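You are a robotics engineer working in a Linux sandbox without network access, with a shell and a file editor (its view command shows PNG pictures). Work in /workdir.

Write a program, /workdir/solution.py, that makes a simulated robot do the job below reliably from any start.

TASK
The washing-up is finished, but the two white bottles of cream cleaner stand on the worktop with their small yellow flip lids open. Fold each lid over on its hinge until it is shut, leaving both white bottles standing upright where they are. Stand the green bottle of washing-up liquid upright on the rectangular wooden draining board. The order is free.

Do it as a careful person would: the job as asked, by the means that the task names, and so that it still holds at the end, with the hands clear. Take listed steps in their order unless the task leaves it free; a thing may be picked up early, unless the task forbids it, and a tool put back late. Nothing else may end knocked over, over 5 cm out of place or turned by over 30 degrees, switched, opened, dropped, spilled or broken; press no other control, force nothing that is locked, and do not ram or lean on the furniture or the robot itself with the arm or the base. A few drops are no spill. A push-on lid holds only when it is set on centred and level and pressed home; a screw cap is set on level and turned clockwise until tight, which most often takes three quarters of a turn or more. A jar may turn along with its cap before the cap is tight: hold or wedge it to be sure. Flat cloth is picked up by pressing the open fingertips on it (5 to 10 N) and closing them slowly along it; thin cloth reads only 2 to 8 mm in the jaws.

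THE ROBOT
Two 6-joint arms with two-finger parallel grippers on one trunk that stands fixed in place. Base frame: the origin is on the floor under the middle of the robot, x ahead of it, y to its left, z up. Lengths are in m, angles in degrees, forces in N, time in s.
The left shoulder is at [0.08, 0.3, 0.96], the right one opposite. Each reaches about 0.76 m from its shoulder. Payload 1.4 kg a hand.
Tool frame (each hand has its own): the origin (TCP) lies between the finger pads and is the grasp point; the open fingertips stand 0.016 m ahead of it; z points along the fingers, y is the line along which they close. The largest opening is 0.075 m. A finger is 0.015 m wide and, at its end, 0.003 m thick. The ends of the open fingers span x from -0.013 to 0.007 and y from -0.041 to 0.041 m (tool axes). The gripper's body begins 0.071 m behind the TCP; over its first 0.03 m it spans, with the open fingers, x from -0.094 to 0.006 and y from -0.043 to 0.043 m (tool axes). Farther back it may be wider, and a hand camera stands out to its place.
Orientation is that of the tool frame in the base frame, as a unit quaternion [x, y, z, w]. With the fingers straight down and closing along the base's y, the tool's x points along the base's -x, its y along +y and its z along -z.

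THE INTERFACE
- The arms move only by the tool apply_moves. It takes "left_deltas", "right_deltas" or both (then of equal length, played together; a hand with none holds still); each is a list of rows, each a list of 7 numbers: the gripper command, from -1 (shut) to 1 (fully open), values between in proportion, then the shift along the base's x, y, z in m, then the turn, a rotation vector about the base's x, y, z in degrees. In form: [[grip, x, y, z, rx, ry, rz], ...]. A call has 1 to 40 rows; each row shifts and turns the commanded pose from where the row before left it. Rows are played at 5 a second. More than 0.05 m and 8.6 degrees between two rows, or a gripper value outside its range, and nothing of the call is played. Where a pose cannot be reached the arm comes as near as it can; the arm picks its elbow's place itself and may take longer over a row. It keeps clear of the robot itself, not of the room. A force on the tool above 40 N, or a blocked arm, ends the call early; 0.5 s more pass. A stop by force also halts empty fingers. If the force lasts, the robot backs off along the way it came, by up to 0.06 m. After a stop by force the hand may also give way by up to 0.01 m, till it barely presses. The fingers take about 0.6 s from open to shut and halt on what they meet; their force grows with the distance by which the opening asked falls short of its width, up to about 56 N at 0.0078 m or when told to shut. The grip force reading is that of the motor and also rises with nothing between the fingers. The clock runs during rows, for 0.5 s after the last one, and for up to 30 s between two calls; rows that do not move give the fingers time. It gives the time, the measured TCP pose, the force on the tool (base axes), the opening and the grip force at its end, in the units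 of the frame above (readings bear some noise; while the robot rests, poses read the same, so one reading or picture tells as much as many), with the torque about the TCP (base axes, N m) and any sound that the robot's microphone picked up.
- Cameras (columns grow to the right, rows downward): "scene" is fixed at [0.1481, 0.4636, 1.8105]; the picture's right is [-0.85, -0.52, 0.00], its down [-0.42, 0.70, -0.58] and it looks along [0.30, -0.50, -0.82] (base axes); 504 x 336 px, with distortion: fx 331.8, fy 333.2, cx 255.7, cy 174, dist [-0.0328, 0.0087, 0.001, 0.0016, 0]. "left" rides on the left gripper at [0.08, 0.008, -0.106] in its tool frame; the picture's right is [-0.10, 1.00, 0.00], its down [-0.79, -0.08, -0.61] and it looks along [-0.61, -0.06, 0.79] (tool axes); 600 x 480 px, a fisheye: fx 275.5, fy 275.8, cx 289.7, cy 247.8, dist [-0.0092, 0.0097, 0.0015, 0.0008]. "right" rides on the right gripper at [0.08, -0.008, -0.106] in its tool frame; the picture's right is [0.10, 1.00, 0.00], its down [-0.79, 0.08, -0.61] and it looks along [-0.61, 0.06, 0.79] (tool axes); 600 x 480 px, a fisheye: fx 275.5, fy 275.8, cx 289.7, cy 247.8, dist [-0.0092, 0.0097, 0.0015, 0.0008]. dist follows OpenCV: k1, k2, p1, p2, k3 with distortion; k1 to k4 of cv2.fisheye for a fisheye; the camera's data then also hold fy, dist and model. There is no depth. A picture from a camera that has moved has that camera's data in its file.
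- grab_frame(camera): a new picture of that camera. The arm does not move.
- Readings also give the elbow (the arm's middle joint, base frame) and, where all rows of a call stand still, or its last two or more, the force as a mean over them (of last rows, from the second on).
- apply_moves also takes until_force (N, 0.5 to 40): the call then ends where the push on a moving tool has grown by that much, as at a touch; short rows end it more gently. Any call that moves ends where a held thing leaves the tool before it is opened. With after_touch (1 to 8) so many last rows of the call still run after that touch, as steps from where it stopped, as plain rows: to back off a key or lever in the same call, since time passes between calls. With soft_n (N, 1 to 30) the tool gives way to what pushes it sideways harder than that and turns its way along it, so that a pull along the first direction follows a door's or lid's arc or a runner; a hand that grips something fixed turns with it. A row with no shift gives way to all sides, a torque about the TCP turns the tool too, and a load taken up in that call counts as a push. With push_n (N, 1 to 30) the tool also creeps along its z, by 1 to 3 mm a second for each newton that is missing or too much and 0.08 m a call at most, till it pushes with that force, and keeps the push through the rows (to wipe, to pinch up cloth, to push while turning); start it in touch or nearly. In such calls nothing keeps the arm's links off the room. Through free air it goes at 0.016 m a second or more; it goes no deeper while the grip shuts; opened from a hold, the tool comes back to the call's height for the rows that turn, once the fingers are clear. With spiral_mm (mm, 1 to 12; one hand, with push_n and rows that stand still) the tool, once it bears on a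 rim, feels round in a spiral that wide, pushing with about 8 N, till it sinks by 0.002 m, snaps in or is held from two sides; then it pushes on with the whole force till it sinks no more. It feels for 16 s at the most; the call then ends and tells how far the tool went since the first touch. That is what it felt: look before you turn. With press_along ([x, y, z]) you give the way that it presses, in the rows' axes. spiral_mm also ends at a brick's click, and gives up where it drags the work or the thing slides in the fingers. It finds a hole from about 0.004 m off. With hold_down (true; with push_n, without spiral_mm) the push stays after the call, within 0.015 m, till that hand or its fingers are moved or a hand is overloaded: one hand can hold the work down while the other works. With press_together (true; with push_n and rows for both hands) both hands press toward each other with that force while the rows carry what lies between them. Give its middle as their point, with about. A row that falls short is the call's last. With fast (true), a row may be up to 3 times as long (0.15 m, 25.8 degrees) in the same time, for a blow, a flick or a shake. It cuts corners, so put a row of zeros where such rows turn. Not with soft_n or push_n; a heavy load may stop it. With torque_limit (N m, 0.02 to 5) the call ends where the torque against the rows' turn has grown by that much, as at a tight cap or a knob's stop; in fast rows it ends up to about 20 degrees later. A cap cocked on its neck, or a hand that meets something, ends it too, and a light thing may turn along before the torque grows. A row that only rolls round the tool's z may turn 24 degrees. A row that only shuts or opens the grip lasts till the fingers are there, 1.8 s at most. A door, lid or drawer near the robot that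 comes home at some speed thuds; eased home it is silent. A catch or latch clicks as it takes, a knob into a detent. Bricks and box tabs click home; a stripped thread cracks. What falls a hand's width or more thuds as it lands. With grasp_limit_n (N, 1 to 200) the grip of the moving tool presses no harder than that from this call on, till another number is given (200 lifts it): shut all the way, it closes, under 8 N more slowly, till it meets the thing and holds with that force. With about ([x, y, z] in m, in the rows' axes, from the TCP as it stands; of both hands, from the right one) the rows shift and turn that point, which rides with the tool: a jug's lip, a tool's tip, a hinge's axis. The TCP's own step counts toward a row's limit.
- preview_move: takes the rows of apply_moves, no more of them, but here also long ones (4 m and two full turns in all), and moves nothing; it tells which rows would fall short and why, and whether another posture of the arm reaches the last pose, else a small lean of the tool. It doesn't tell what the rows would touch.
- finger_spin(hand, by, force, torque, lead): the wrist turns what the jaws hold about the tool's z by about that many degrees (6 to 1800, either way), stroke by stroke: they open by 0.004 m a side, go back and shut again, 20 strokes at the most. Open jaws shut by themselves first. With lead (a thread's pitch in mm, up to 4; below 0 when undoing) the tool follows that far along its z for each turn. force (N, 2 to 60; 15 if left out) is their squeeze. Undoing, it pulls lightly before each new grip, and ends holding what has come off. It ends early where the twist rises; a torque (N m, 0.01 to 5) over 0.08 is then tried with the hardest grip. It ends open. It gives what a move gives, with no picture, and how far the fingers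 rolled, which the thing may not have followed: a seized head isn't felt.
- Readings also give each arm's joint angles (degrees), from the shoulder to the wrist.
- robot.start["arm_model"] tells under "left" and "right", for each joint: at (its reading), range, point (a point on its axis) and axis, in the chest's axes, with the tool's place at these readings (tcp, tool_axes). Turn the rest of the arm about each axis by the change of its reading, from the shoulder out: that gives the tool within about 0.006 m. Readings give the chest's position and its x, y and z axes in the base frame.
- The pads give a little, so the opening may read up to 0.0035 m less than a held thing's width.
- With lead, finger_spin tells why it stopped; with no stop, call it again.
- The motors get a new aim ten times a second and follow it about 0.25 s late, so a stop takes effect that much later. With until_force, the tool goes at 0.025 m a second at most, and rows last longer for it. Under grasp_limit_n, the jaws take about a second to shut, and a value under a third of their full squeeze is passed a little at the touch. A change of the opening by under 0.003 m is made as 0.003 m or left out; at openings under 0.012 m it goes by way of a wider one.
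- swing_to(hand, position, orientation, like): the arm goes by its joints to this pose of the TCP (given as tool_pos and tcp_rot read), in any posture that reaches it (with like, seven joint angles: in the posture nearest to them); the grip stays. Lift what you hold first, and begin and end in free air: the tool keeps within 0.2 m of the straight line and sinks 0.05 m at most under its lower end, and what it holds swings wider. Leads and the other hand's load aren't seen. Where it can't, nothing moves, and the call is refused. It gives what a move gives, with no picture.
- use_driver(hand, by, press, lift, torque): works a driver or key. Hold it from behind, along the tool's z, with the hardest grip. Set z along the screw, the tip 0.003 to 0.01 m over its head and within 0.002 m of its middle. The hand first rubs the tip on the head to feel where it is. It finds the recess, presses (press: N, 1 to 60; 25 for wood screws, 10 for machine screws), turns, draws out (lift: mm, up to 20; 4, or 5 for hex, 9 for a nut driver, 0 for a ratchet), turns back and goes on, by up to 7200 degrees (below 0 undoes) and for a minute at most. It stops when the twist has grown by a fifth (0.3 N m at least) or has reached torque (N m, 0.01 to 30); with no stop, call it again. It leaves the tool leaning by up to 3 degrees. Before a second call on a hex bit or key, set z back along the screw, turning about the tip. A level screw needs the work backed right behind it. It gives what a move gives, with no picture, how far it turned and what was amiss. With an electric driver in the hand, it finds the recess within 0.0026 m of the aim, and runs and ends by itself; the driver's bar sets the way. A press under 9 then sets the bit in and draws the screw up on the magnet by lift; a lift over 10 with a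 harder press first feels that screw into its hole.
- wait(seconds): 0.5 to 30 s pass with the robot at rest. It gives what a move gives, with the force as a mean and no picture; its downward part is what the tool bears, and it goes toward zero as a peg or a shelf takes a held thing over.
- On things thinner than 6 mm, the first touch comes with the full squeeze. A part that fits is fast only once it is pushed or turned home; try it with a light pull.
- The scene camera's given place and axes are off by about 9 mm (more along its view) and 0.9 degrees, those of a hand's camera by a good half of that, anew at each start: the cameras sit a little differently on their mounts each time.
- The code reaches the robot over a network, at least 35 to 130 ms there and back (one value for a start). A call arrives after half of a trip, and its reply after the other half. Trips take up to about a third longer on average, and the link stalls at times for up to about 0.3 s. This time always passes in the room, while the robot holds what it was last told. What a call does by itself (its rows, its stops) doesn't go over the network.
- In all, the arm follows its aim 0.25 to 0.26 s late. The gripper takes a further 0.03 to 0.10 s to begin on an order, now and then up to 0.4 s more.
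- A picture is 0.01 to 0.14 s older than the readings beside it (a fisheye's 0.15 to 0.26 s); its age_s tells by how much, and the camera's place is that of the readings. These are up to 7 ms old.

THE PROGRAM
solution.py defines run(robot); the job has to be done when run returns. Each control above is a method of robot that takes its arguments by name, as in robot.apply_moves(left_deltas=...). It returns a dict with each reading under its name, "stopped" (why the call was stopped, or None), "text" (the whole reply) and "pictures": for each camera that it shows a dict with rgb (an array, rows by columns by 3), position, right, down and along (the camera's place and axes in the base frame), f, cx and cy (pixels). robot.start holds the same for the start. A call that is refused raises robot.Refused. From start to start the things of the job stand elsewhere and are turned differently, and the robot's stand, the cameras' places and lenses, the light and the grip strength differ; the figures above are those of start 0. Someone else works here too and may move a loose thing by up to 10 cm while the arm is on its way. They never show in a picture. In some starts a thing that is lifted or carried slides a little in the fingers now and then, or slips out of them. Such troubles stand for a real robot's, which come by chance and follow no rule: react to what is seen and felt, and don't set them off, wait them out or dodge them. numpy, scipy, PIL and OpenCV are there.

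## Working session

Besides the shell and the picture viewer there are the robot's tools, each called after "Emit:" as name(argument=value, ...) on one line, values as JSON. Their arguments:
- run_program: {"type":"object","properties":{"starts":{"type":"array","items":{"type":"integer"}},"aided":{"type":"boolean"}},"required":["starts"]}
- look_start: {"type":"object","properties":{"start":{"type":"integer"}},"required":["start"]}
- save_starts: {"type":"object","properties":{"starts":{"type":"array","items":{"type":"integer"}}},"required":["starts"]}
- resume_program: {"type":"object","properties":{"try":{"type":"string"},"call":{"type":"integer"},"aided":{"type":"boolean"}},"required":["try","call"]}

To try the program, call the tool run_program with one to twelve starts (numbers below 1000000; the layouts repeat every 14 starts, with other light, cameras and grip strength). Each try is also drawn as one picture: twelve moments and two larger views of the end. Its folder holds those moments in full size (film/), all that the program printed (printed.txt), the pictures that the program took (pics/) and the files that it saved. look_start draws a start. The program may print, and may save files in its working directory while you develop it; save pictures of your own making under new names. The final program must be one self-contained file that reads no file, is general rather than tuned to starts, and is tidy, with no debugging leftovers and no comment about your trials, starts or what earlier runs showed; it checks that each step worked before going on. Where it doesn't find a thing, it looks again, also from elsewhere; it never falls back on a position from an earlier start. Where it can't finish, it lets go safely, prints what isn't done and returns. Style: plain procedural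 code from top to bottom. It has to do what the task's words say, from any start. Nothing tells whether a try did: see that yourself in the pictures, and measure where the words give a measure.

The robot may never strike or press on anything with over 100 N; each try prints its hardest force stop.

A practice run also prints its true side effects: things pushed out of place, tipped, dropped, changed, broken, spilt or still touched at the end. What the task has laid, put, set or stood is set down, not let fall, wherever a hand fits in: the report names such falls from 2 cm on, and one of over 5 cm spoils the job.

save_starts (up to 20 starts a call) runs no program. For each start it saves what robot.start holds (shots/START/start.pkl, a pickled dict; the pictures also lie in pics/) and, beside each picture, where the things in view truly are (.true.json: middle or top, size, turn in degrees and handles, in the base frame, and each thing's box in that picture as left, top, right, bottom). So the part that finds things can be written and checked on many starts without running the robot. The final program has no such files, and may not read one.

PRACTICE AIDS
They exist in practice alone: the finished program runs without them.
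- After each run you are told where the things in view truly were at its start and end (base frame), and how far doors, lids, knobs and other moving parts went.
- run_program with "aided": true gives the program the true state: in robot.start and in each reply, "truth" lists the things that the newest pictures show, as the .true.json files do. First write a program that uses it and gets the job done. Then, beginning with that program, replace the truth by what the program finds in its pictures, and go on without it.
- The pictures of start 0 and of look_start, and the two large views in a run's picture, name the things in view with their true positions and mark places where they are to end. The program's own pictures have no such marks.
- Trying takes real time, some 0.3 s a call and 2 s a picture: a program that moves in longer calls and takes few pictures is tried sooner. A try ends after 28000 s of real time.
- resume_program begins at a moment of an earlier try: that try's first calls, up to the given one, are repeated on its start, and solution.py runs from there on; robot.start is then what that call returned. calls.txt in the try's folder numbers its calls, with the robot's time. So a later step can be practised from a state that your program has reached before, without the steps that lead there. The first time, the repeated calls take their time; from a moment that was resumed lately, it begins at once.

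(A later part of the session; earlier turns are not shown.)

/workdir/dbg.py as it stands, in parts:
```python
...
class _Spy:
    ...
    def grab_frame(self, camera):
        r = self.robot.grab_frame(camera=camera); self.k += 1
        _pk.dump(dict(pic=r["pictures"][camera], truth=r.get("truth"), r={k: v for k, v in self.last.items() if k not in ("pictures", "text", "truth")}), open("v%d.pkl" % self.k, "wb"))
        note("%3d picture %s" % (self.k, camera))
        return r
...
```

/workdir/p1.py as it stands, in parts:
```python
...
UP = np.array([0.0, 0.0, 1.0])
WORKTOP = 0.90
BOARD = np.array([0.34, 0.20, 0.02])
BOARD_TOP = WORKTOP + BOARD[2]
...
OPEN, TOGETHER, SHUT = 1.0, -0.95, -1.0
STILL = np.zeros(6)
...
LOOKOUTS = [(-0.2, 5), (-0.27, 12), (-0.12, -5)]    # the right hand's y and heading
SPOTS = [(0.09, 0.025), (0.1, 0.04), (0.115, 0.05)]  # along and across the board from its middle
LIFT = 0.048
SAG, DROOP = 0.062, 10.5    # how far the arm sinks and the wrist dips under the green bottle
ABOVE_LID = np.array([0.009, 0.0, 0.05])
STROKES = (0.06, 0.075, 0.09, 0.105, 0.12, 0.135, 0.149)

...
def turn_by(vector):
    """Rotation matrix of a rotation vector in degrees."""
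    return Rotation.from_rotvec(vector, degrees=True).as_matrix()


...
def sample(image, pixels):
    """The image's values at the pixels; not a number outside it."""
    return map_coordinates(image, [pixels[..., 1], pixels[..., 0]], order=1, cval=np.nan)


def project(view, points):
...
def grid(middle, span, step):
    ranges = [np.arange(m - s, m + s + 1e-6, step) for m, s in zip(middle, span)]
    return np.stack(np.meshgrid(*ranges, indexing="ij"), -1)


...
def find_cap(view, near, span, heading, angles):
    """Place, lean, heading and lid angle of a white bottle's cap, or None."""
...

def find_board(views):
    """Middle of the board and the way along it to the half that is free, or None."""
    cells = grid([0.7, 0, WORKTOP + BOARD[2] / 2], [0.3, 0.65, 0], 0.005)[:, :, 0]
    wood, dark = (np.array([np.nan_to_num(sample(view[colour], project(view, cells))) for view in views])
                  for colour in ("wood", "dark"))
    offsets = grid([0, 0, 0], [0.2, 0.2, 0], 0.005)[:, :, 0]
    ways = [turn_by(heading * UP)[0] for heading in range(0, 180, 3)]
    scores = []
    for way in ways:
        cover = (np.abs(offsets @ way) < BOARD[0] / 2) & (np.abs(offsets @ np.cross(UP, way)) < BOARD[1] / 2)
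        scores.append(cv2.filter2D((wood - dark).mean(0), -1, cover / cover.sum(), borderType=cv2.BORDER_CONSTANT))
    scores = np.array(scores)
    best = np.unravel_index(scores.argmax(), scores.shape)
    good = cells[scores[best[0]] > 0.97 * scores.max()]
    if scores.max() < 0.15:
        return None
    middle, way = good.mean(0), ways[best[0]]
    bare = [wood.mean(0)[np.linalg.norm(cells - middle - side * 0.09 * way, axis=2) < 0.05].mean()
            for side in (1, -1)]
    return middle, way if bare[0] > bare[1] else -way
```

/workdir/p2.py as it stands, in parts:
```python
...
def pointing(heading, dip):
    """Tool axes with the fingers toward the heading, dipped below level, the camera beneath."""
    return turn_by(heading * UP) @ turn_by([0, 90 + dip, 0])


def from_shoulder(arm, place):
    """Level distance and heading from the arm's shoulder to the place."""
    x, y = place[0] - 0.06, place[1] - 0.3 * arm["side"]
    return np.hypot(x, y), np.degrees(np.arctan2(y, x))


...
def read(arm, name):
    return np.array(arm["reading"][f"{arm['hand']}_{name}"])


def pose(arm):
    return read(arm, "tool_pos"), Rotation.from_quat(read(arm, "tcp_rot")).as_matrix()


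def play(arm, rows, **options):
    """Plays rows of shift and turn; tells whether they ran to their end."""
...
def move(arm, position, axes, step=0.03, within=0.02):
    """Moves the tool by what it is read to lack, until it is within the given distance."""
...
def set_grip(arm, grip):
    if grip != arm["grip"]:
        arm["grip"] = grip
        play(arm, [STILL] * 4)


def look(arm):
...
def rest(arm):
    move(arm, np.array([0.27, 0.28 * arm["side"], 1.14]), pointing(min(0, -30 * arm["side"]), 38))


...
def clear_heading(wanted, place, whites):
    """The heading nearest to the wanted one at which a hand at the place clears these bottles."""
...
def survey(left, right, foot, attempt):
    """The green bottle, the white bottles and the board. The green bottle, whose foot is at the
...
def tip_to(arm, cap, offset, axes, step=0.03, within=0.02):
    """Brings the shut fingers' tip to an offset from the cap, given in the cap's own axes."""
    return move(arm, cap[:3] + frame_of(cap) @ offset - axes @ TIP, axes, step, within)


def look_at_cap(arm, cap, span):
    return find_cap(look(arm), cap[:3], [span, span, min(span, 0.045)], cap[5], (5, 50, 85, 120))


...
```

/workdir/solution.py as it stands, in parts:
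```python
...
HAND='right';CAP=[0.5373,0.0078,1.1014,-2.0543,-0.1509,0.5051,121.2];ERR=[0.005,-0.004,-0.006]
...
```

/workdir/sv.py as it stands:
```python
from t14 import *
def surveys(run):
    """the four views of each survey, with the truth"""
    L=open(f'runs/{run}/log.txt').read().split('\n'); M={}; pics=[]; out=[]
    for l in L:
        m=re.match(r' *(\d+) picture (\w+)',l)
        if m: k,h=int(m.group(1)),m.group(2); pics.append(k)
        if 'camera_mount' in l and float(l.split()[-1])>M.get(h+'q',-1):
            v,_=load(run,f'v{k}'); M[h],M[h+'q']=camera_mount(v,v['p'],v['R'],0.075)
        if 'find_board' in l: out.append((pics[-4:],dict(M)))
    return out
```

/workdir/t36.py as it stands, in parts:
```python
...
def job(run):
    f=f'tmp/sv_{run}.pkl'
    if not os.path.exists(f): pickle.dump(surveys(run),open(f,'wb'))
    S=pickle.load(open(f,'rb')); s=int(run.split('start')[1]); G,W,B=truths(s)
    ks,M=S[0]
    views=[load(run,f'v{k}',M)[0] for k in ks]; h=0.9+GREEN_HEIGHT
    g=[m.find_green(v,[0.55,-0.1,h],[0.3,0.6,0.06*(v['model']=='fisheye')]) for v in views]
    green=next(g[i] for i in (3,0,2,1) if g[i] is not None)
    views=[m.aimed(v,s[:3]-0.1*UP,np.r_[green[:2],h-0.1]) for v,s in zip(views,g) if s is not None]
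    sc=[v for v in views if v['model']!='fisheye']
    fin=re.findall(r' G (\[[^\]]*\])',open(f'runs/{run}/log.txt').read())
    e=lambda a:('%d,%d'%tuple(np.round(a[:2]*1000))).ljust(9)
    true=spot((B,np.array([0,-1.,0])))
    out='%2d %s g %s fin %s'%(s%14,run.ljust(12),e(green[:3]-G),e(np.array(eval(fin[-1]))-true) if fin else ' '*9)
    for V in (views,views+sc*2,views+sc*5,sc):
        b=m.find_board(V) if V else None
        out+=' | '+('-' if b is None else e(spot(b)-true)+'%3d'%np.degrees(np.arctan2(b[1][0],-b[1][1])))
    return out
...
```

```bash
cd /workdir; python3 - <<'E'
s=open('p1.py').read()
a=s.index('def find_board')
s=s[:a]+'''def find_board(views):
    """Middle of the board and the way along it to the half that is free, or None. The scene camera
    counts most, since a hand's slight roll skews what it sees of the board from low down."""
    cells = grid([0.7, 0, WORKTOP + BOARD[2] / 2], [0.3, 0.65, 0], 0.005)[:, :, 0]
    weights = [1 if view["model"] == "fisheye" else 4 for view in views]

    def top_view(colour):
        maps = [np.nan_to_num(sample(view[colour], project(view, cells))) for view in views]
        return np.average(maps, 0, weights)

    wood, dark = top_view("wood"), top_view("dark")
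    offsets = grid([0, 0, 0], [0.2, 0.2, 0], 0.005)[:, :, 0]
    frames = [turn_by(heading * UP) for heading in range(0, 180, 3)]
    covers = [np.all(np.abs(offsets @ frame.T) < BOARD / 2, 2) for frame in frames]
    scores = np.array([cv2.filter2D(wood - dark, -1, cover / cover.sum(),
                                    borderType=cv2.BORDER_CONSTANT) for cover in covers])
    if scores.max() < 0.15:
        return None
    best = scores.max((1, 2)).argmax()
    middle, way = cells[scores[best] > 0.97 * scores.max()].mean(0), frames[best][0]
    bare = [wood[np.linalg.norm(cells - middle - side * 0.09 * way, axis=2) < 0.05].mean()
            for side in (1, -1)]
    return middle, way if bare[0] > bare[1] else -way
'''
s=s.replace("SPOTS = [(0.09, 0.025), (0.1, 0.04), (0.115, 0.05)]  # along and across the board from its middle",
"# Where the green bottle may stand, best first: along and across the board from its middle.\nSPOTS = [(0.09, 0.01), (0.09, 0.025), (0.1, 0.04), (0.115, 0.05)]")
open('p1.py','w').write(s)
E
sed -i 's/for V in (views,views+sc\*2,views+sc\*5,sc)/for V in (views,)/' t36.py; OMP_NUM_THREADS=1 python3 t36.py 026,028; grep -n -B3 -A3 TAP runs/027_start62/log.txt | sed -E 's/F\[.*w0.00[0-9]*\/0//' | cut -c1-190 | tail -14
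```

```text
 0 026_start14  g 11,8      fin 31,6      | 18,9       0
 0 026_start28  g 10,9      fin 27,5      | 10,11      0
 0 026_start42  g 11,10     fin 30,7      | 14,8       0
 0 028_start70  g 12,8      fin           | 23,10      0
 1 026_start29  g -10,2     fin -19,17    | -11,9      0
 1 028_start71  g -8,3      fin           | -18,5      0
 2 028_start58  g 18,3      fin           | 25,-1      0
 3 026_start17  g 31,-2     fin 16,-37    | 34,4       0
 3 028_start59  g 33,-1     fin           | 51,-4      0
 3 028_start73  g 36,0      fin           | 36,-4      0
 4 026_start18  g 12,5      fin 18,2      | 18,8       0
 4 028_start60  g 14,4      fin           | 24,4       0
 5 028_start75  g 5,-8      fin           | 14,-10     0
 8 028_start64  g 4,-4      fin           | 19,-11     0
10 028_start66  g 11,-1     fin           | 16,-2      0
11 028_start67  g 13,-3     fin           | 23,-8      0
12 028_start68  g -3,-8     fin           | -2,-21     0
13 028_start69  g -5,-4     fin           | -9,-8     -2
103- 71 t106.5 l n5 g-0.95 d[-84  43   0] r[0 0 0] -> [0.4215 0.1483 1.1806] y-65.1 d7.6 r0.5      L1 0.0[0.48, 0.093, 1.107] L2 120.0[0.46, -0.107, 1.107] G [0.695, -0.256, 1.032] tilt 0 fo
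--
121- 86 picture right
122-     find_cap [ 0.4785 -0.1097  1.109  -3.9227 -1.7105 16.7537 16.7657]
123- 87 t129.8 r n2 g-0.95 d[-1 -3  1] r[0 0 0] -> [ 0.4811 -0.1198  1.1672] y65.6 d8.1 r0.4      L1 0.0[0.48, 0.093, 1.107] L2 15.8[0.46, -0.107, 1.107] G [0.695, -0.256, 1.032] tilt 0 foot
124: 88 t131.0 r n3 g-0.95 d[  0   0 -60] r[0 0 0] -> [ 0.4832 -0.1199  1.1693] y66.0 d8.1 r0.4  TAP    L1 0.0[0.48, 0.093, 1.107] L2 5.2[0.471, -0.107, 1.108] G [0.695, -0.256, 1.032] tilt 
125- 89 t132.0 r n2 g-0.95 d[-3 -1 -1] r[0 0 0] -> [ 0.4828 -0.1201  1.1648] y65.9 d8.5 r0.6      L1 0.0[0.48, 0.093, 1.107] L2 5.2[0.464, -0.107, 1.107] G [0.695, -0.256, 1.032] tilt 0 foot
126- 90 picture right
127-     find_cap [ 0.4743 -0.112   1.1095 -0.082  -3.224  10.4947  5.8608]
128- 91 t133.7 r n2 g-0.95 d[-7 -3  4] r[ 0 -1  0] -> [ 0.4748 -0.1237  1.1685] y65.2 d8.1 r-0.2      L1 0.0[0.48, 0.093, 1.107] L2 5.2[0.459, -0.107, 1.107] G [0.695, -0.256, 1.032] tilt 0 
129: 92 t134.9 r n3 g-0.95 d[  0   0 -75] r[0 0 0] -> [ 0.4724 -0.1283  1.1666] y65.3 d7.7 r-0.6  TAP  click  L1 0.0[0.48, 0.093, 1.107] L2 -0.0[0.46, -0.107, 1.107] G [0.695, -0.256, 1.032]
130- 93 t135.9 r n2 g-0.95 d[4 5 2] r[0 1 0] -> [ 0.4756 -0.1256  1.1725] y65.2 d7.8 r-0.7      L1 0.0[0.48, 0.093, 1.107] L2 -0.0[0.46, -0.107, 1.107] G [0.695, -0.256, 1.032] tilt 0 foot 0
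131- 94 t136.9 r n2 g-0.95 d[6 8 0] r[0 1 0] -> [ 0.4798 -0.1163  1.1694] y65.7 d8.1 r0.4      L1 0.0[0.48, 0.093, 1.107] L2 -0.0[0.46, -0.107, 1.107] G [0.695, -0.256, 1.032] tilt 0 foot 0.
132- 95 t138.5 r n5 g-0.95 d[-82 -48   5] r[0 0 0] -> [ 0.4049 -0.1596  1.1764] y64.9 d7.9 r0.1      L1 0.0[0.48, 0.093, 1.107] L2 -0.0[0.46, -0.107, 1.107] G [0.695, -0.256, 1.032] tilt 0 f
```

```bash
cd /workdir; cat > e13.py <<'E'
def run(robot):
    arm=dict(robot=robot,hand=HAND,side=1 if HAND=='left' else -1,reading=robot.start,grip=TOGETHER,mount_share=1,clicked=False)
    cap=np.array(CAP)
    out=open('res.txt','w')
    def piv(r):
        c=[t for t in r['truth'] if 'pivot' in t and 'flip lid' in t['name']]
        return np.array(min(c,key=lambda t:np.linalg.norm(np.array(t['pivot'])-cap[:3]))['pivot'])
    base=None
    for dyaw,ax,ay,h,rows in TESTS:
        axes=pointing(from_shoulder(arm,cap)[1]-dyaw*arm["side"],8)
        tip_to(arm,cap,np.array([ax,ay,h]),axes,within=0.002)
        play(arm,[STILL]*5)
        p0=pose(arm)[0]; b=piv(arm['reading'])
        play(arm,[np.r_[r,0,0,0] for r in rows],fast=True)
        xs=[piv(arm['reading'])-b]; p1=pose(arm)[0]
        for i in range(3): xs.append(piv(robot.robot.grab_frame(camera=HAND))-b)
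        xs=np.round(np.array(xs)*1000).astype(int)
        print(dyaw,ax,ay,h,np.round(np.array(rows)*1000).astype(int).tolist(),'tool',np.round((p1-p0)*1000).astype(int),'x',xs[:,0],'y',xs[:,1],arm['reading']['stopped'] or '',arm['reading'].get('heard') or '',b,file=out,flush=True)
        if abs(xs).max()>35: break
T=lambda s:[(0,0,-s),(0,0,0),(0,0,s)]
E
(cat p1.py p2.py e13.py; echo "HAND='right';CAP=[0.4775,-0.108,1.111,-2,-1.3,1.5,0];TESTS=[(40,ax,ay,0.05,T(s)) for s in (0.06,0.075) for ax,ay in ((.009,0),(.013,0),(.005,0),(.009,.005),(.009,-.005),(.009,0))]"; cat dbg.py) > solution.py; python3 -c "import solution"
```

```text
(no output)
```

Emit:
resume_program(try="027_start62", call=93, aided=true)

```text
start 62: the program ran to its end; ended at 197 s after 83 calls; force stops 0; side effects: none; picture: runs/035_start62/film.png
truly, at the start (base frame, m): cream cleaner flip lid middle [0.467, 0.093, 1.122], turned to 120.0 degrees (shut 0.0, open 150.0); second cream cleaner flip lid middle [0.447, -0.107, 1.122], turned to 120.0 degrees (shut 0.0, open 150.0); washing-up liquid middle [0.459, -0.332, 1.013], turned -36.0 degrees; draining board middle [0.7, -0.167, 0.91], turned -90.0 degrees; magnetic card middle [0.407, -0.448, 1.13], turned -180.0 degrees; magnetic card middle [0.491, -0.448, 1.135], turned 180.0 degrees; cream cleaner middle [0.48, -0.107, 1.003], turned 90.0 degrees; cream cleaner middle [0.5, 0.093, 1.003], turned 90.0 degrees; magnetic note pad middle [0.426, -0.448, 1.291], turned -180.0 degrees; magnetic card middle [0.652, -0.448, 1.121], turned 180.0 degrees; magnetic landscape picture middle [0.568, -0.448, 1.274], turned -180.0 degrees; wooden spatula middle [0.652, -0.06, 1.056], turned 164.0 degrees; enamel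 jug middle [0.656, -0.087, 1.02], turned -148.0 degrees; pastry brush middle [0.701, -0.1, 1.05], turned -67.0 degrees; end top drawer middle [0.56, -0.127, 0.735], slid to 0.0 (shut 0.0, open 0.4); wooden spoon middle [0.705, -0.036, 1.06], turned 63.0 degrees
truly, at the end (base frame, m): cream cleaner flip lid middle [0.5, 0.093, 1.11], turned to 0.0 degrees (shut 0.0, open 150.0); second cream cleaner flip lid middle [0.48, -0.107, 1.11], turned to -0.0 degrees (shut 0.0, open 150.0); washing-up liquid middle [0.695, -0.256, 1.032], turned -28.0 degrees; draining board middle [0.7, -0.167, 0.91], turned -90.0 degrees; cream cleaner middle [0.48, -0.107, 1.003], turned 90.0 degrees; wooden spatula middle [0.652, -0.06, 1.056], turned 164.0 degrees; pastry brush middle [0.701, -0.1, 1.05], turned -67.0 degrees; enamel jug middle [0.656, -0.087, 1.02], turned -148.0 degrees; wooden spoon middle [0.705, -0.036, 1.06], turned 63.0 degrees; cream cleaner middle [0.5, 0.093, 1.003], turned 90.0 degrees; magnetic card middle [0.491, -0.448, 1.135], turned 180.0 degrees; fork middle [0.724, 0.098, 0.992], turned 68.0 degrees; magnetic note pad middle [0.426, -0.448, 1.291], turned -180.0 degrees; magnetic landscape picture middle [0.568, -0.448, 1.274], turned -180.0 degrees; fork middle [0.759, 0.087, 0.977], turned 153.0 degrees; magnetic card middle [0.652, -0.448, 1.121], turned 180.0 degrees
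truly, parts that move: cream cleaner flip lid turns from 0 (shut) to 150 (open) degrees: 120 at the start, 0 to 120 on the way, 0 at the end; second cream cleaner flip lid turns from 0 (shut) to 150 (open) degrees: 120 at the start, -0 to 120 on the way, -0 at the end; end top drawer slides from 0 (shut) to 400 (open) mm: 0 at the start, 0 to 0 on the way, 0 at the end; worktop light switch turns from -10 (shut) to 10 (open) degrees: 10 at the start, 10 to 10 on the way, 10 at the end
```

```bash
cd /workdir; cat runs/035_start62/res.txt
```

```text
40 0.009 0 0.05 [[0, 0, -60], [0, 0, 0], [0, 0, 60]] tool [1 1 1] x [0 0 0 0] y [0 0 0 0]   [ 0.46  -0.107  1.107]
40 0.013 0 0.05 [[0, 0, -60], [0, 0, 0], [0, 0, 60]] tool [ 0  0 -3] x [0 0 0 0] y [0 0 0 0]   [ 0.46  -0.107  1.107]
40 0.005 0 0.05 [[0, 0, -60], [0, 0, 0], [0, 0, 60]] tool [-3 -3 -2] x [0 0 0 0] y [0 0 0 0]   [ 0.46  -0.107  1.107]
40 0.009 0.005 0.05 [[0, 0, -60], [0, 0, 0], [0, 0, 60]] tool [3 1 1] x [0 0 0 0] y [0 0 0 0]   [ 0.46  -0.107  1.107]
40 0.009 -0.005 0.05 [[0, 0, -60], [0, 0, 0], [0, 0, 60]] tool [-3  1  4] x [0 0 0 0] y [0 0 0 0]   [ 0.46  -0.107  1.107]
40 0.009 0 0.05 [[0, 0, -60], [0, 0, 0], [0, 0, 60]] tool [2 0 1] x [0 0 0 0] y [0 0 0 0]   [ 0.46  -0.107  1.107]
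40 0.009 0 0.05 [[0, 0, -75], [0, 0, 0], [0, 0, 75]] tool [-2  4 -2] x [0 0 0 0] y [0 0 0 0]   [ 0.46  -0.107  1.107]
40 0.013 0 0.05 [[0, 0, -75], [0, 0, 0], [0, 0, 75]] tool [ 1 -1 -1] x [0 0 0 0] y [0 0 0 0]   [ 0.46  -0.107  1.107]
40 0.005 0 0.05 [[0, 0, -75], [0, 0, 0], [0, 0, 75]] tool [-4  0  0] x [0 0 0 0] y [0 0 0 0]   [ 0.46  -0.107  1.107]
40 0.009 0.005 0.05 [[0, 0, -75], [0, 0, 0], [0, 0, 75]] tool [ 1 -1 -1] x [0 0 0 0] y [0 0 0 0]   [ 0.46  -0.107  1.107]
40 0.009 -0.005 0.05 [[0, 0, -75], [0, 0, 0], [0, 0, 75]] tool [-1  1  6] x [0 0 0 0] y [0 0 0 0]   [ 0.46  -0.107  1.107]
40 0.009 0 0.05 [[0, 0, -75], [0, 0, 0], [0, 0, 75]] tool [ 0  0 -4] x [0 0 0 0] y [0 0 0 0]   [ 0.46  -0.107  1.107]
```

```bash
cd /workdir; cat >> t34.py <<'E'
for lo,hi in ((0,6),(6,12),(12,18),(18,50)):
  for s in (60,75,90):
    R=[r for r in rows if lo<=r[4]<hi and r[2]==s]
    if R: print('before',lo,hi,'s',s,'n',len(R),'shut',sum(abs(r[5])<1 for r in R),'after',[int(r[5]) for r in R if r[5]>6],'rock',[int(r[6]) for r in R if abs(r[6])>0])
E
python3 t34.py 019 021 025 026 027 | grep before; for r in 025_start29 021_start26 027_start46; do echo $r; grep -A1 -B3 TAP runs/$r/log.txt | grep -v picture | sed -E 's/F\[.*w0.00[0-9]*\/[0-9]*//; s/G \[.*//; s/g-0.95//' | cut -c1-170 | tail -22; done
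```

```text
before 0 6 s 60 n 18 shut 16 after [19, 22] rock [-1, -1]
before 0 6 s 75 n 26 shut 25 after [24] rock [1, -4, -1, -1, -1, -1, 1]
before 0 6 s 90 n 3 shut 3 after [] rock [-4, -8]
before 6 12 s 60 n 45 shut 21 after [16, 13, 17, 25] rock [-1, 1, -2]
before 6 12 s 75 n 1 shut 1 after [] rock []
before 12 18 s 60 n 15 shut 6 after [17, 31, 15, 8] rock [1, 1, -1, -1, 1, 1, 11]
before 12 18 s 75 n 6 shut 5 after [] rock [-1, 1, 1, -1, -2, -2]
before 18 50 s 60 n 3 shut 1 after [15] rock [1, 4]
before 18 50 s 75 n 3 shut 1 after [] rock [-3, -4, -1]
before 18 50 s 90 n 1 shut 0 after [24] rock [3]
025_start29
     find_cap [ 0.563   0.1689  1.0874 -0.4361  5.0308 -3.8049  4.6631]
 89 t112.9 l n2  d[ 2 -1 16] r[ 0 -1  0] -> [0.5665 0.1816 1.1452] y-54.3 d7.9 r0.1      L1 5.2[0.53, 0.17, 1.107] L2 120.0[0.51, -0.03, 1.107] 
 90 t114.1 l n3  d[  0   0 -60] r[0 0 0] -> [0.5698 0.1822 1.1388] y-54.5 d8.1 r-0.2  TAP    L1 19.7[0.529, 0.17, 1.107] L2 120.0[0.51, -0.03, 1.107] 
 91 t115.0 l n2  d[-3  0  7] r[0 0 0] -> [0.568  0.1819 1.1402] y-54.5 d8.5 r-0.8      L1 19.7[0.53, 0.17, 1.107] L2 120.0[0.51, -0.03, 1.107] 
--
     find_cap [ 0.5607  0.1701  1.0866  4.67    7.5298 -8.2541 20.4486]
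 93 t116.7 l n2  d[-4  1  5] r[ 0 -1  0] -> [0.564  0.1823 1.1499] y-54.4 d8.0 r0.3      L1 19.7[0.53, 0.17, 1.107] L2 120.0[0.51, -0.03, 1.107] 
 94 t117.8 l n2  d[ 0  1 -5] r[0 0 0] -> [0.5638 0.1827 1.1474] y-54.2 d7.8 r0.1      L1 19.7[0.53, 0.17, 1.107] L2 120.0[0.51, -0.03, 1.107] 
 95 t119.0 l n3  d[  0   0 -75] r[0 0 0] -> [0.5631 0.1826 1.1463] y-54.3 d7.7 r0.2  TAP    L1 5.3[0.527, 0.17, 1.107] L2 120.0[0.51, -0.03, 1.107] 
 96 t119.9 l n2  d[ 1  0 -1] r[0 0 0] -> [0.5621 0.1827 1.1461] y-54.4 d7.9 r-0.1      L1 5.3[0.531, 0.17, 1.107] L2 120.0[0.51, -0.03, 1.107] 
     find_cap [ 0.558   0.1715  1.0881 -2.0862  3.0067  2.885   4.0911]
 98 t121.4 l n2  d[-1  2  0] r[0 0 0] -> [0.5622 0.1833 1.1462] y-54.1 d8.2 r-0.2      L1 5.3[0.53, 0.17, 1.107] L2 120.0[0.51, -0.03, 1.107] 
 99 t122.6 l n3  d[  0   0 -90] r[0 0 0] -> [0.5622 0.1832 1.1529] y-54.0 d7.4 r0.8  TAP  click  L1 -0.0[0.53, 0.17, 1.107] L2 120.0[0.51, -0.03, 1.107] 
100 t123.5 l n2  d[-1  1 -6] r[0 1 0] -> [0.5613 0.1834 1.1504] y-54.0 d7.9 r0.3      L1 -0.0[0.53, 0.17, 1.107] L2 120.0[0.51, -0.03, 1.107] 
--
     find_cap [ 0.538  -0.0351  1.0984 -5.185   0.3448 15.9254 12.0082]
118 t148.6 r n2  d[ 2  0 -1] r[0 0 0] -> [ 0.5409 -0.0467  1.158 ] y70.2 d8.0 r-0.1      L1 -0.0[0.53, 0.17, 1.107] L2 8.6[0.51, -0.03, 1.107] 
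119 t149.8 r n3  d[  0   0 -60] r[0 0 0] -> [ 0.5462 -0.046   1.1546] y70.3 d8.1 r0.2  TAP  click  L1 -0.0[0.53, 0.17, 1.107] L2 0.0[0.51, -0.03, 1.107] 
120 t150.7 r n2  d[-6 -1  3] r[0 0 0] -> [ 0.5432 -0.0454  1.151 ] y70.0 d8.4 r0.4      L1 -0.0[0.53, 0.17, 1.107] L2 0.0[0.51, -0.03, 1.107] 
021_start26
     find_cap [  0.5488   0.0219   1.1101   5.891   -0.0213 -22.9577  13.9138]
 89 t92.6 l n2  d[-1  1 -1] r[0 0 0] -> [0.5535 0.0344 1.1684] y-69.9 d8.3 r-0.4      L1 9.3[0.53, 0.023, 1.107] L2 120.0[0.51, -0.177, 1.107] 
 90 t93.8 l n3  d[  0   0 -60] r[0 0 0] -> [0.5539 0.0341 1.1678] y-70.1 d8.2 r-0.5  TAP  click  L1 -0.0[0.53, 0.023, 1.107] L2 120.0[0.51, -0.177, 1.107] 
 91 t94.7 l n2  d[-1  0  1] r[ 0 -1  0] -> [0.5544 0.0338 1.1679] y-69.8 d8.3 r-0.4      L1 -0.0[0.53, 0.023, 1.107] L2 120.0[0.51, -0.177, 1.107] 
--
     find_cap [ 0.5353 -0.1741  1.0988  1.2624  2.6461 10.4595  6.8618]
108 t118.4 r n2  d[-2  4 13] r[0 0 0] -> [ 0.5364 -0.1881  1.1586] y53.7 d8.2 r0.1      L1 -0.0[0.53, 0.023, 1.107] L2 8.3[0.51, -0.177, 1.107] 
109 t119.6 r n3  d[  0   0 -60] r[0 0 0] -> [ 0.5403 -0.1866  1.1556] y54.1 d8.3 r0.3  TAP    L1 -0.0[0.53, 0.023, 1.107] L2 5.3[0.51, -0.177, 1.107] 
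110 t120.5 r n2  d[-4 -1  2] r[0 0 0] -> [ 0.539  -0.1874  1.1555] y53.6 d8.1 r0.3      L1 -0.0[0.53, 0.023, 1.107] L2 5.3[0.51, -0.177, 1.107] 
     find_cap [ 0.5338 -0.1752  1.099   3.0284  2.0329 -3.5665  4.8465]
112 t122.3 r n2  d[-4 -1  3] r[0 0 0] -> [ 0.5341 -0.1876  1.1596] y53.6 d7.8 r-0.2      L1 -0.0[0.53, 0.023, 1.107] L2 5.3[0.51, -0.177, 1.107] 
113 t123.5 r n3  d[  0   0 -75] r[0 0 0] -> [ 0.528  -0.187   1.1591] y53.6 d7.6 r-0.4  TAP    L1 -0.0[0.53, 0.023, 1.107] L2 24.4[0.51, -0.177, 1.107] 
114 t124.4 r n2  d[ 7 -1 -1] r[0 1 0] -> [ 0.5315 -0.1881  1.162 ] y53.4 d7.8 r-0.3      L1 -0.0[0.53, 0.023, 1.107] L2 24.4[0.51, -0.177, 1.107] 
     find_cap [ 0.5328 -0.1767  1.0968 -3.9236  5.199   9.6854 25.9209]
116 t126.2 r n2  d[ 2 -2 -6] r[0 0 0] -> [ 0.5346 -0.1895  1.1563] y53.5 d8.4 r0.6      L1 -0.0[0.53, 0.023, 1.107] L2 24.4[0.51, -0.177, 1.107] 
117 t127.3 r n3  d[  0   0 -90] r[0 0 0] -> [ 0.5331 -0.1898  1.1568] y53.7 d8.0 r0.1  TAP    L1 -0.0[0.53, 0.023, 1.107] L2 24.5[0.513, -0.177, 1.107] 
118 t128.3 r n2  d[ 0  0 -1] r[0 0 0] -> [ 0.5328 -0.1898  1.1554] y53.7 d8.2 r0.4      L1 -0.0[0.53, 0.023, 1.107] L2 24.5[0.511, -0.177, 1.107] 
     find_cap [ 0.5348 -0.1771  1.0978 -0.5325  3.8275  5.2538 25.2157]
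120 t130.1 r n2  d[ 3 -1  1] r[0 0 0] -> [ 0.537  -0.1903  1.1569] y53.8 d8.2 r-0.0      L1 -0.0[0.53, 0.023, 1.107] L2 24.5[0.51, -0.177, 1.107] 
121 t131.2 r n3  d[   0    0 -105] r[0 0 0] -> [ 0.535  -0.19    1.1506] y53.9 d8.3 r0.1  TAP  click  L1 -0.0[0.53, 0.023, 1.107] L2 -0.0[0.511, -0.177, 1.107] 
122 t132.2 r n2  d[0 0 6] r[0 0 0] -> [ 0.5358 -0.1899  1.1594] y53.8 d8.1 r-0.2      L1 -0.0[0.53, 0.023, 1.107] L2 -0.0[0.511, -0.177, 1.107] 
027_start46
     find_cap [  0.5451   0.1446   1.1171   6.0492  -1.4934 -17.2569  15.6712]
 50 t73.0 l n2  d[0 0 1] r[0 0 0] -> [0.5468 0.1548 1.1758] y-58.2 d8.1 r-0.0      L1 14.0[0.53, 0.141, 1.107] L2 120.0[0.51, -0.059, 1.107] 
 51 t74.2 l n3  d[  0   0 -60] r[0 0 0] -> [0.5466 0.1541 1.1746] y-58.4 d8.0 r-0.2  TAP  click  L1 -0.0[0.53, 0.141, 1.107] L2 120.0[0.51, -0.059, 1.107] 
 52 t75.2 l n2  d[0 1 2] r[0 0 0] -> [0.5468 0.1547 1.1782] y-58.0 d8.1 r-0.1      L1 -0.0[0.53, 0.141, 1.107] L2 120.0[0.51, -0.059, 1.107] 
--
     find_cap [ 0.5322 -0.0568  1.1101 -0.5016 -3.9822  2.1053 10.0087]
 70 t99.8 r n2  d[-2  1 -1] r[0 0 0] -> [ 0.5363 -0.0678  1.1707] y67.8 d7.9 r0.2      L1 -0.0[0.53, 0.141, 1.107] L2 10.3[0.51, -0.059, 1.107] 
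 71 t101.0 r n3  d[  0   0 -60] r[0 0 0] -> [ 0.5369 -0.0679  1.1685] y67.9 d8.0 r0.5  TAP    L1 -0.0[0.53, 0.141, 1.107] L2 17.0[0.51, -0.059, 1.107] 
 72 t102.0 r n2  d[-2  1  1] r[0 0 0] -> [ 0.5364 -0.0674  1.168 ] y68.1 d8.2 r0.2      L1 -0.0[0.53, 0.141, 1.107] L2 17.0[0.51, -0.059, 1.107] 
--
     find_cap [ 0.5318 -0.0559  1.1103 -3.2879 -4.9855 -1.8466 13.7224]
 74 t103.6 r n2  d[-2  1  2] r[0 0 0] -> [ 0.5365 -0.0655  1.1651] y67.7 d8.3 r0.1      L1 -0.0[0.53, 0.141, 1.107] L2 17.0[0.51, -0.059, 1.107] 
 75 t104.6 r n2  d[-2 -1  4] r[0 0 0] -> [ 0.5344 -0.066   1.168 ] y67.7 d8.3 r-0.0      L1 -0.0[0.53, 0.141, 1.107] L2 17.0[0.51, -0.059, 1.107] 
 76 t105.7 r n3  d[  0   0 -75] r[0 0 0] -> [ 0.5319 -0.0647  1.1703] y67.5 d7.6 r-0.8  TAP    L1 -0.0[0.53, 0.141, 1.107] L2 5.3[0.508, -0.059, 1.107] 
 77 t106.7 r n2  d[ 2 -2 -1] r[0 1 0] -> [ 0.5326 -0.0666  1.1743] y67.4 d8.0 r-0.2      L1 -0.0[0.53, 0.141, 1.107] L2 5.3[0.507, -0.059, 1.107] 
     find_cap [ 0.5365 -0.0589  1.1108 -1.5852 -2.45    2.4434  4.9094]
 79 t108.1 r n2  d[ 6 -3 -4] r[0 0 0] -> [ 0.5372 -0.0688  1.1675] y67.5 d8.4 r0.4      L1 -0.0[0.53, 0.141, 1.107] L2 5.3[0.511, -0.059, 1.107] 
 80 t109.4 r n3  d[  0   0 -90] r[0 0 0] -> [ 0.5388 -0.0724  1.1703] y67.4 d8.0 r0.2  TAP  click  L1 -0.0[0.53, 0.141, 1.107] L2 -0.0[0.503, -0.059, 1.106] 
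 81 t110.4 r n2  d[0 3 0] r[0 0 0] -> [ 0.5384 -0.0703  1.1708] y67.8 d8.0 r0.2      L1 -0.0[0.53, 0.141, 1.107] L2 -0.0[0.51, -0.059, 1.107] 
```

```bash
cd /workdir; cat > t37.py <<'E'
import re,glob,sys,numpy as np
R=[]
for d in sorted(sum((glob.glob(f'runs/{p}_start*') for p in sys.argv[1:]),[])):
    L=open(d+'/log.txt').read().replace('\n        ',' ').split('\n'); cur={}
    for l in L:
        c={n:(float(a),np.array(eval('['+p+']'))) for n,a,p in re.findall(r'(L[12]) (-?[\d.]+)\[([^\]]*)\]',l)}
        cur.update(c)
        m=re.search(r'-> \[([^\]]*)\]',l)
        if m: p=np.array(m.group(1).split(),float)
        if 'find_cap' in l:
            x=np.array(re.findall(r'-?\d+\.\d*(?:e-?\d+)?',l),float)
            if not len(x): print(d,'None'); continue
            n=min(cur,key=lambda n:np.linalg.norm(cur[n][1][:2]+[.02,0]-x[:2]))
            R.append((np.linalg.norm((p-x[:3])[:2])>0.04,cur[n][0],x[6],x[5]))
R=np.array(R)
np.set_printoptions(linewidth=200,precision=1,suppress=True)
for far in (0,1):
    for lo,hi in ((-1,1),(4,6)):
        s=R[(R[:,0]==far)&(R[:,1]>lo)&(R[:,1]<hi)]
        print('beside' if far else 'above',lo,hi,np.sort(s[:,2]))
E
python3 t37.py 021 025 026 027; grep -A14 TAP runs/028_start60/log.txt | grep -v picture | sed -E 's/F\[.*w0.00[0-9]*\/[0-9]*//' | cut -c1-150 | sed -n 14,24p
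```

```text
above -1 1 []
above 4 6 [ 4.1  4.2  4.4  4.5  4.7  4.8  4.9  4.9  5.1  5.1  5.2  5.9  6.   6.1  6.6  6.6  6.7  7.   7.2  7.2  7.2  7.4  7.4  7.6  7.8  7.9  8.   8.2  8.3  8.5  8.5  8.6  8.8  8.9  8.9  9.2 10.8]
beside -1 1 [-2.7 -2.  -2.  -1.9 -1.8 -1.7 -1.5 -1.2 -1.2 -1.2 -1.  -0.7 -0.7 -0.7 -0.5 -0.4 -0.3 -0.3 -0.3 -0.2 -0.2 -0.2 -0.2 -0.2 -0.1 -0.1  0.   0.   0.1  0.1  0.3  0.3  0.4  0.4  0.6  0.7  0.7  0.7  0.7
  0.8  0.8  0.9  0.9  1.   1.1  1.1  1.4  1.5  1.6  1.6  1.7  1.7  1.7  1.8  2.1  2.2  2.3  2.4  2.5  2.7  2.7  2.8  3.   3.6]
beside 4 6 []
 64 t95.2 r n3 g-0.95 d[  0   0 -60] r[0 0 0] -> [ 0.5341 -0.0682  1.167 ] y68.2 d8.2 r0.3  TAP   
 65 t96.2 r n2 g-0.95 d[ 1 -2  1] r[0 0 0] -> [ 0.5353 -0.0694  1.1687] y67.7 d8.2 r0.1     
     find_cap [  0.5276  -0.0677   1.1095  -2.6835  -4.0032   5.8093 108.2135]
 67 t97.8 r n2 g-0.95 d[1 1 4] r[0 0 0] -> [ 0.5367 -0.0692  1.1743] y67.6 d8.0 r-0.2     
 68 t99.4 r n5 g-0.95 d[-83 -45   1] r[0 0 0] -> [ 0.458  -0.1145  1.1729] y67.3 d8.2 r0.7     
     find_cap [ 0.5313 -0.06    1.1134 -4.2177 -2.2183 -3.4036  5.2047]
 70 t103.0 r n12 g-0.95 d[-188 -166  -33] r[-18  26 -65] -> [ 0.2698 -0.2793  1.1381] y0.6 d38.2 r-0.1     
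 71 t104.8 r n4 g1.00 d[0 0 0] r[0 0 0] -> [ 0.2685 -0.2798  1.1388] y0.5 d38.0 r0.0 F[ 0  0 -1] w0.0747/0    
 72 t105.7 r n2 g1.00 d[2 0 1] r[ 0  0 -1] -> [ 0.2694 -0.2798  1.1401] y0.1 d38.2 r-0.1 F[ 0 -1  0] w0.0747/0    
 75 t107.7 l n6 g1.00 d[   1 -101   79] r[ 0  0 -3] -> [0.2687 0.1804 1.2196] y-32.7 d37.8 r0.2 F[ 0  1 -5] w0.0750/0    
--
```

```bash
cd /workdir; python3 - <<'E'
s=open('p2.py').read()
a=s.index('def look_at_cap'); b=s.index('def run(')
s=s[:a]+'''def look_at_cap(arm, cap, span, angles=(5, 50, 85, 120)):
    return find_cap(look(arm), cap[:3], [span, span, min(span, 0.045)], cap[5], angles)


def is_shut(arm, cap):
    """A lid on its catch is only a few degrees open: without a click it has to look quite flat."""
    return cap is not None and cap[6] < (8 if arm["clicked"] else 1.5)


def fold_lid(arm, cap, axes):
    """Pushes the open lid from behind over its hinge; tells whether it followed. At first the
    finger rises with the lid's rim, since a level push can jam there and lean the bottle."""
    if not (tip_to(arm, cap, [-0.07, 0, -0.01], axes, within=0.004)
            and tip_to(arm, cap, [-0.028, 0, 0.028], axes, 0.006)):
        return False
    seen = look_at_cap(arm, cap, 0.02)
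    return (seen is not None and seen[6] < 105
            and tip_to(arm, cap, [-0.015, 0, 0.028], axes, 0.005)
            and tip_to(arm, cap, [0.006, 0, 0.022], axes, 0.005, 0.004))


def snap_lid(arm, cap, axes):
    """Lays the folded lid on its catch and snaps it home by a short push, brisker each time."""
    for stroke in STROKES:
        tip_to(arm, cap, ON_LID, axes, 0.006)
        tip_to(arm, cap, ABOVE_LID, axes, within=0.008)
        if arm["clicked"]:
            return
        seen = look_at_cap(arm, cap, 0.012, (5, 25))
        if seen is None or is_shut(arm, seen) or np.linalg.norm(seen[:2] - cap[:2]) > 0.015:
            return
        cap = np.r_[seen[:3], cap[3:]]
        if seen[6] < 45 and tip_to(arm, cap, ABOVE_LID, axes, within=0.003):
            down = np.r_[-stroke * UP, 0, 0, 0]
            play(arm, [down, STILL, -down], fast=True)
        if arm["clicked"]:
            return


def shut_lid(arm, place, others):
    """Shuts the lid of the white bottle near the place; tells whether it is shut."""
    heading = clear_heading(from_shoulder(arm, place)[1], place, others)
    move(arm, place - 0.15 * pointing(heading, 0)[:, 2] + 0.05 * UP, pointing(heading, 28))
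    cap = look_at_cap(arm, np.r_[place, 0, 0, 0], 0.06)
    if cap is None:
        return False

    # With the hand side-on, the wrist gives way least under a downward push.
    axes = pointing(clear_heading(from_shoulder(arm, cap)[1] - 40 * arm["side"], cap, others), 8)
    beside = np.array([-0.055, 0, 0.035]) - 0.05 * axes[:, 2]
    tip_to(arm, cap, beside, axes, within=0.006)
    cap = look_at_cap(arm, cap, 0.035)
    if cap is None or is_shut(arm, cap):
        return cap is not None
    set_grip(arm, TOGETHER)
    arm["clicked"] = False
    if fold_lid(arm, cap, axes):
        snap_lid(arm, cap, axes)
        tip_to(arm, cap, ABOVE_LID, axes)
    tip_to(arm, cap, beside + 0.01 * UP, axes)
    return is_shut(arm, look_at_cap(arm, cap, 0.02))


def shut_lids(left, right, whites, standing):
    """Shuts the left lid, then the right one; gives the names of those that stay open."""
    still_open = []
    for index, name in enumerate(("left", "right")):
        left["clicked"] = right["clicked"] = False
        for attempt in range(4):
            if attempt or len(whites) < 2:
                found = survey(left, right, BOARD_TOP if standing else WORKTOP, attempt)[1]
                whites = max(found, whites, key=len)
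                rest(right)
            if index >= len(whites):
                continue
            place, others = whites[index], whites[:index] + whites[index + 1:]
            arm = right if index and standing and from_shoulder(right, place)[0] < 0.6 else left
            shut = shut_lid(arm, place, others)
            rest(arm)
            set_grip(arm, OPEN)
            if shut:
                break
        else:
            still_open.append(name)
    return still_open


'''+s[b:]
open('p2.py','w').write(s)
s=open('p1.py').read()
s=s.replace('''ABOVE_LID = np.array([0.009, 0.0, 0.05])
STROKES = (0.06, 0.075, 0.09, 0.105, 0.12, 0.135, 0.149)''','''ON_LID, ABOVE_LID = np.array([0.008, 0.0, 0.005]), np.array([0.009, 0.0, 0.05])
STROKES = (0.06, 0.07, 0.08, 0.09, 0.105, 0.12, 0.135, 0.149)''')
open('p1.py','w').write(s)
E
cat p1.py p2.py | awk 'length>100{print NR": "length": "$0}'; cat smoke.py
```

```text
192: 101:     out = unit(np.stack([sample(soft, pixels - d) - sample(soft, pixels + d) for d in np.eye(2)], 1))
221: 106:     return [drum(CAP_RADIUS, -0.0139, -0.0006), lid], [] if from_above else [drum(0.0185, -0.04, -0.0139)]
310: 101:         total += cv2.GaussianBlur(cv2.dilate(scores.max(2), np.ones((7, 7))), (0, 0), 2) / len(views)
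433: 103:         return min([0.095] + [np.linalg.norm((line - white)[:, :2], axis=1).min() for white in whites])
455: 101:     greens = [find_green(view, [0.55, -0.1, height], [0.3, 0.6, 0.06 * (view["model"] == "fisheye")])
525: 101:     """Stands the green bottle on the board; gives whether it stands there, and the white bottles."""
642: 102:                         mount_share=-1, clicked=False) for hand, side in (("left", 1), ("right", -1)))
# smoke.py [run] : runs solution.py against a perfect arm that replays the stored pictures of a run
import sys,glob,pickle,os,runpy,numpy as np,collections
from scipy.spatial.transform import Rotation as Ro
run=sys.argv[1] if len(sys.argv)>1 else '019_start5'
P=[(int(f.split('/v')[-1][:-4]),pickle.load(open(f,'rb'))) for f in glob.glob(f'/workdir/runs/{run}/v*.pkl')]; P.sort(key=lambda x:x[0])
def cam(d):
    if d['pic']['model']!='fisheye': return 'scene'
    return min(('left','right'),key=lambda h:np.linalg.norm(np.array(d['r'][h+'_tool_pos'])-d['pic']['position']))
class Robot:
    def __init__(s):
        s.r={'stopped':None,'time':0}; s.k=0; s.n=0; s.carried=False
        for h,y in(('left',.3),('right',-.3)): s.r.update({h+'_tool_pos':[.306,y,.886],h+'_tcp_rot':[0,1,0,0],h+'_grip_width':.075,h+'_wrist_force':[0,0,0],h+'_grasp_force':0})
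        s.start=dict(s.r)
    def apply_moves(s,**k):
        s.n+=1; s.r['heard']='click' if k.get('fast') else None
        for h in('left','right'):
            for row in k.get(h+'_deltas',[]):
                f=3 if k.get('fast') else 1
                assert len(row)==7 and np.linalg.norm(row[1:4])<=.05*f and np.linalg.norm(row[4:])<=8.6*f and len(k[h+'_deltas'])<=40,row
                p=np.array(s.r[h+'_tool_pos'])+row[1:4]; s.r[h+'_tool_pos']=list(p)
                s.r[h+'_tcp_rot']=list((Ro.from_rotvec(row[4:],degrees=True)*Ro.from_quat(s.r[h+'_tcp_rot'])).as_quat())
                s.r[h+'_grip_width']=.029 if row[0]==-1 else .0375*(row[0]+1)
        return dict(s.r)
    def grab_frame(s,camera):
        def cost(kd):
            k,d=kd
            c=0.0002*abs(k-s.k-1)+(0.01 if k<s.k else 0)
            if camera!='scene': c+=np.linalg.norm(np.array(d['r'][camera+'_tool_pos'])-s.r[camera+'_tool_pos'])+abs(d['r'][camera+'_grip_width']-s.r[camera+'_grip_width'])
            return c
        k,d=min([x for x in P if cam(x[1])==camera],key=cost); s.k=k; print(camera[0]+str(k),end=' ',flush=True)
        pic=dict(d['pic'])
        if camera!='scene': pic['position']=np.array(pic['position'])-d['r'][camera+'_tool_pos']+s.r[camera+'_tool_pos']
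        return {'pictures':{camera:pic}}
os.makedirs('/tmp/smoke',exist_ok=True); os.chdir('/tmp/smoke')
r=Robot(); runpy.run_path('/workdir/solution.py')['run'](r); print('\nsmoke done',r.n,'moves')
```

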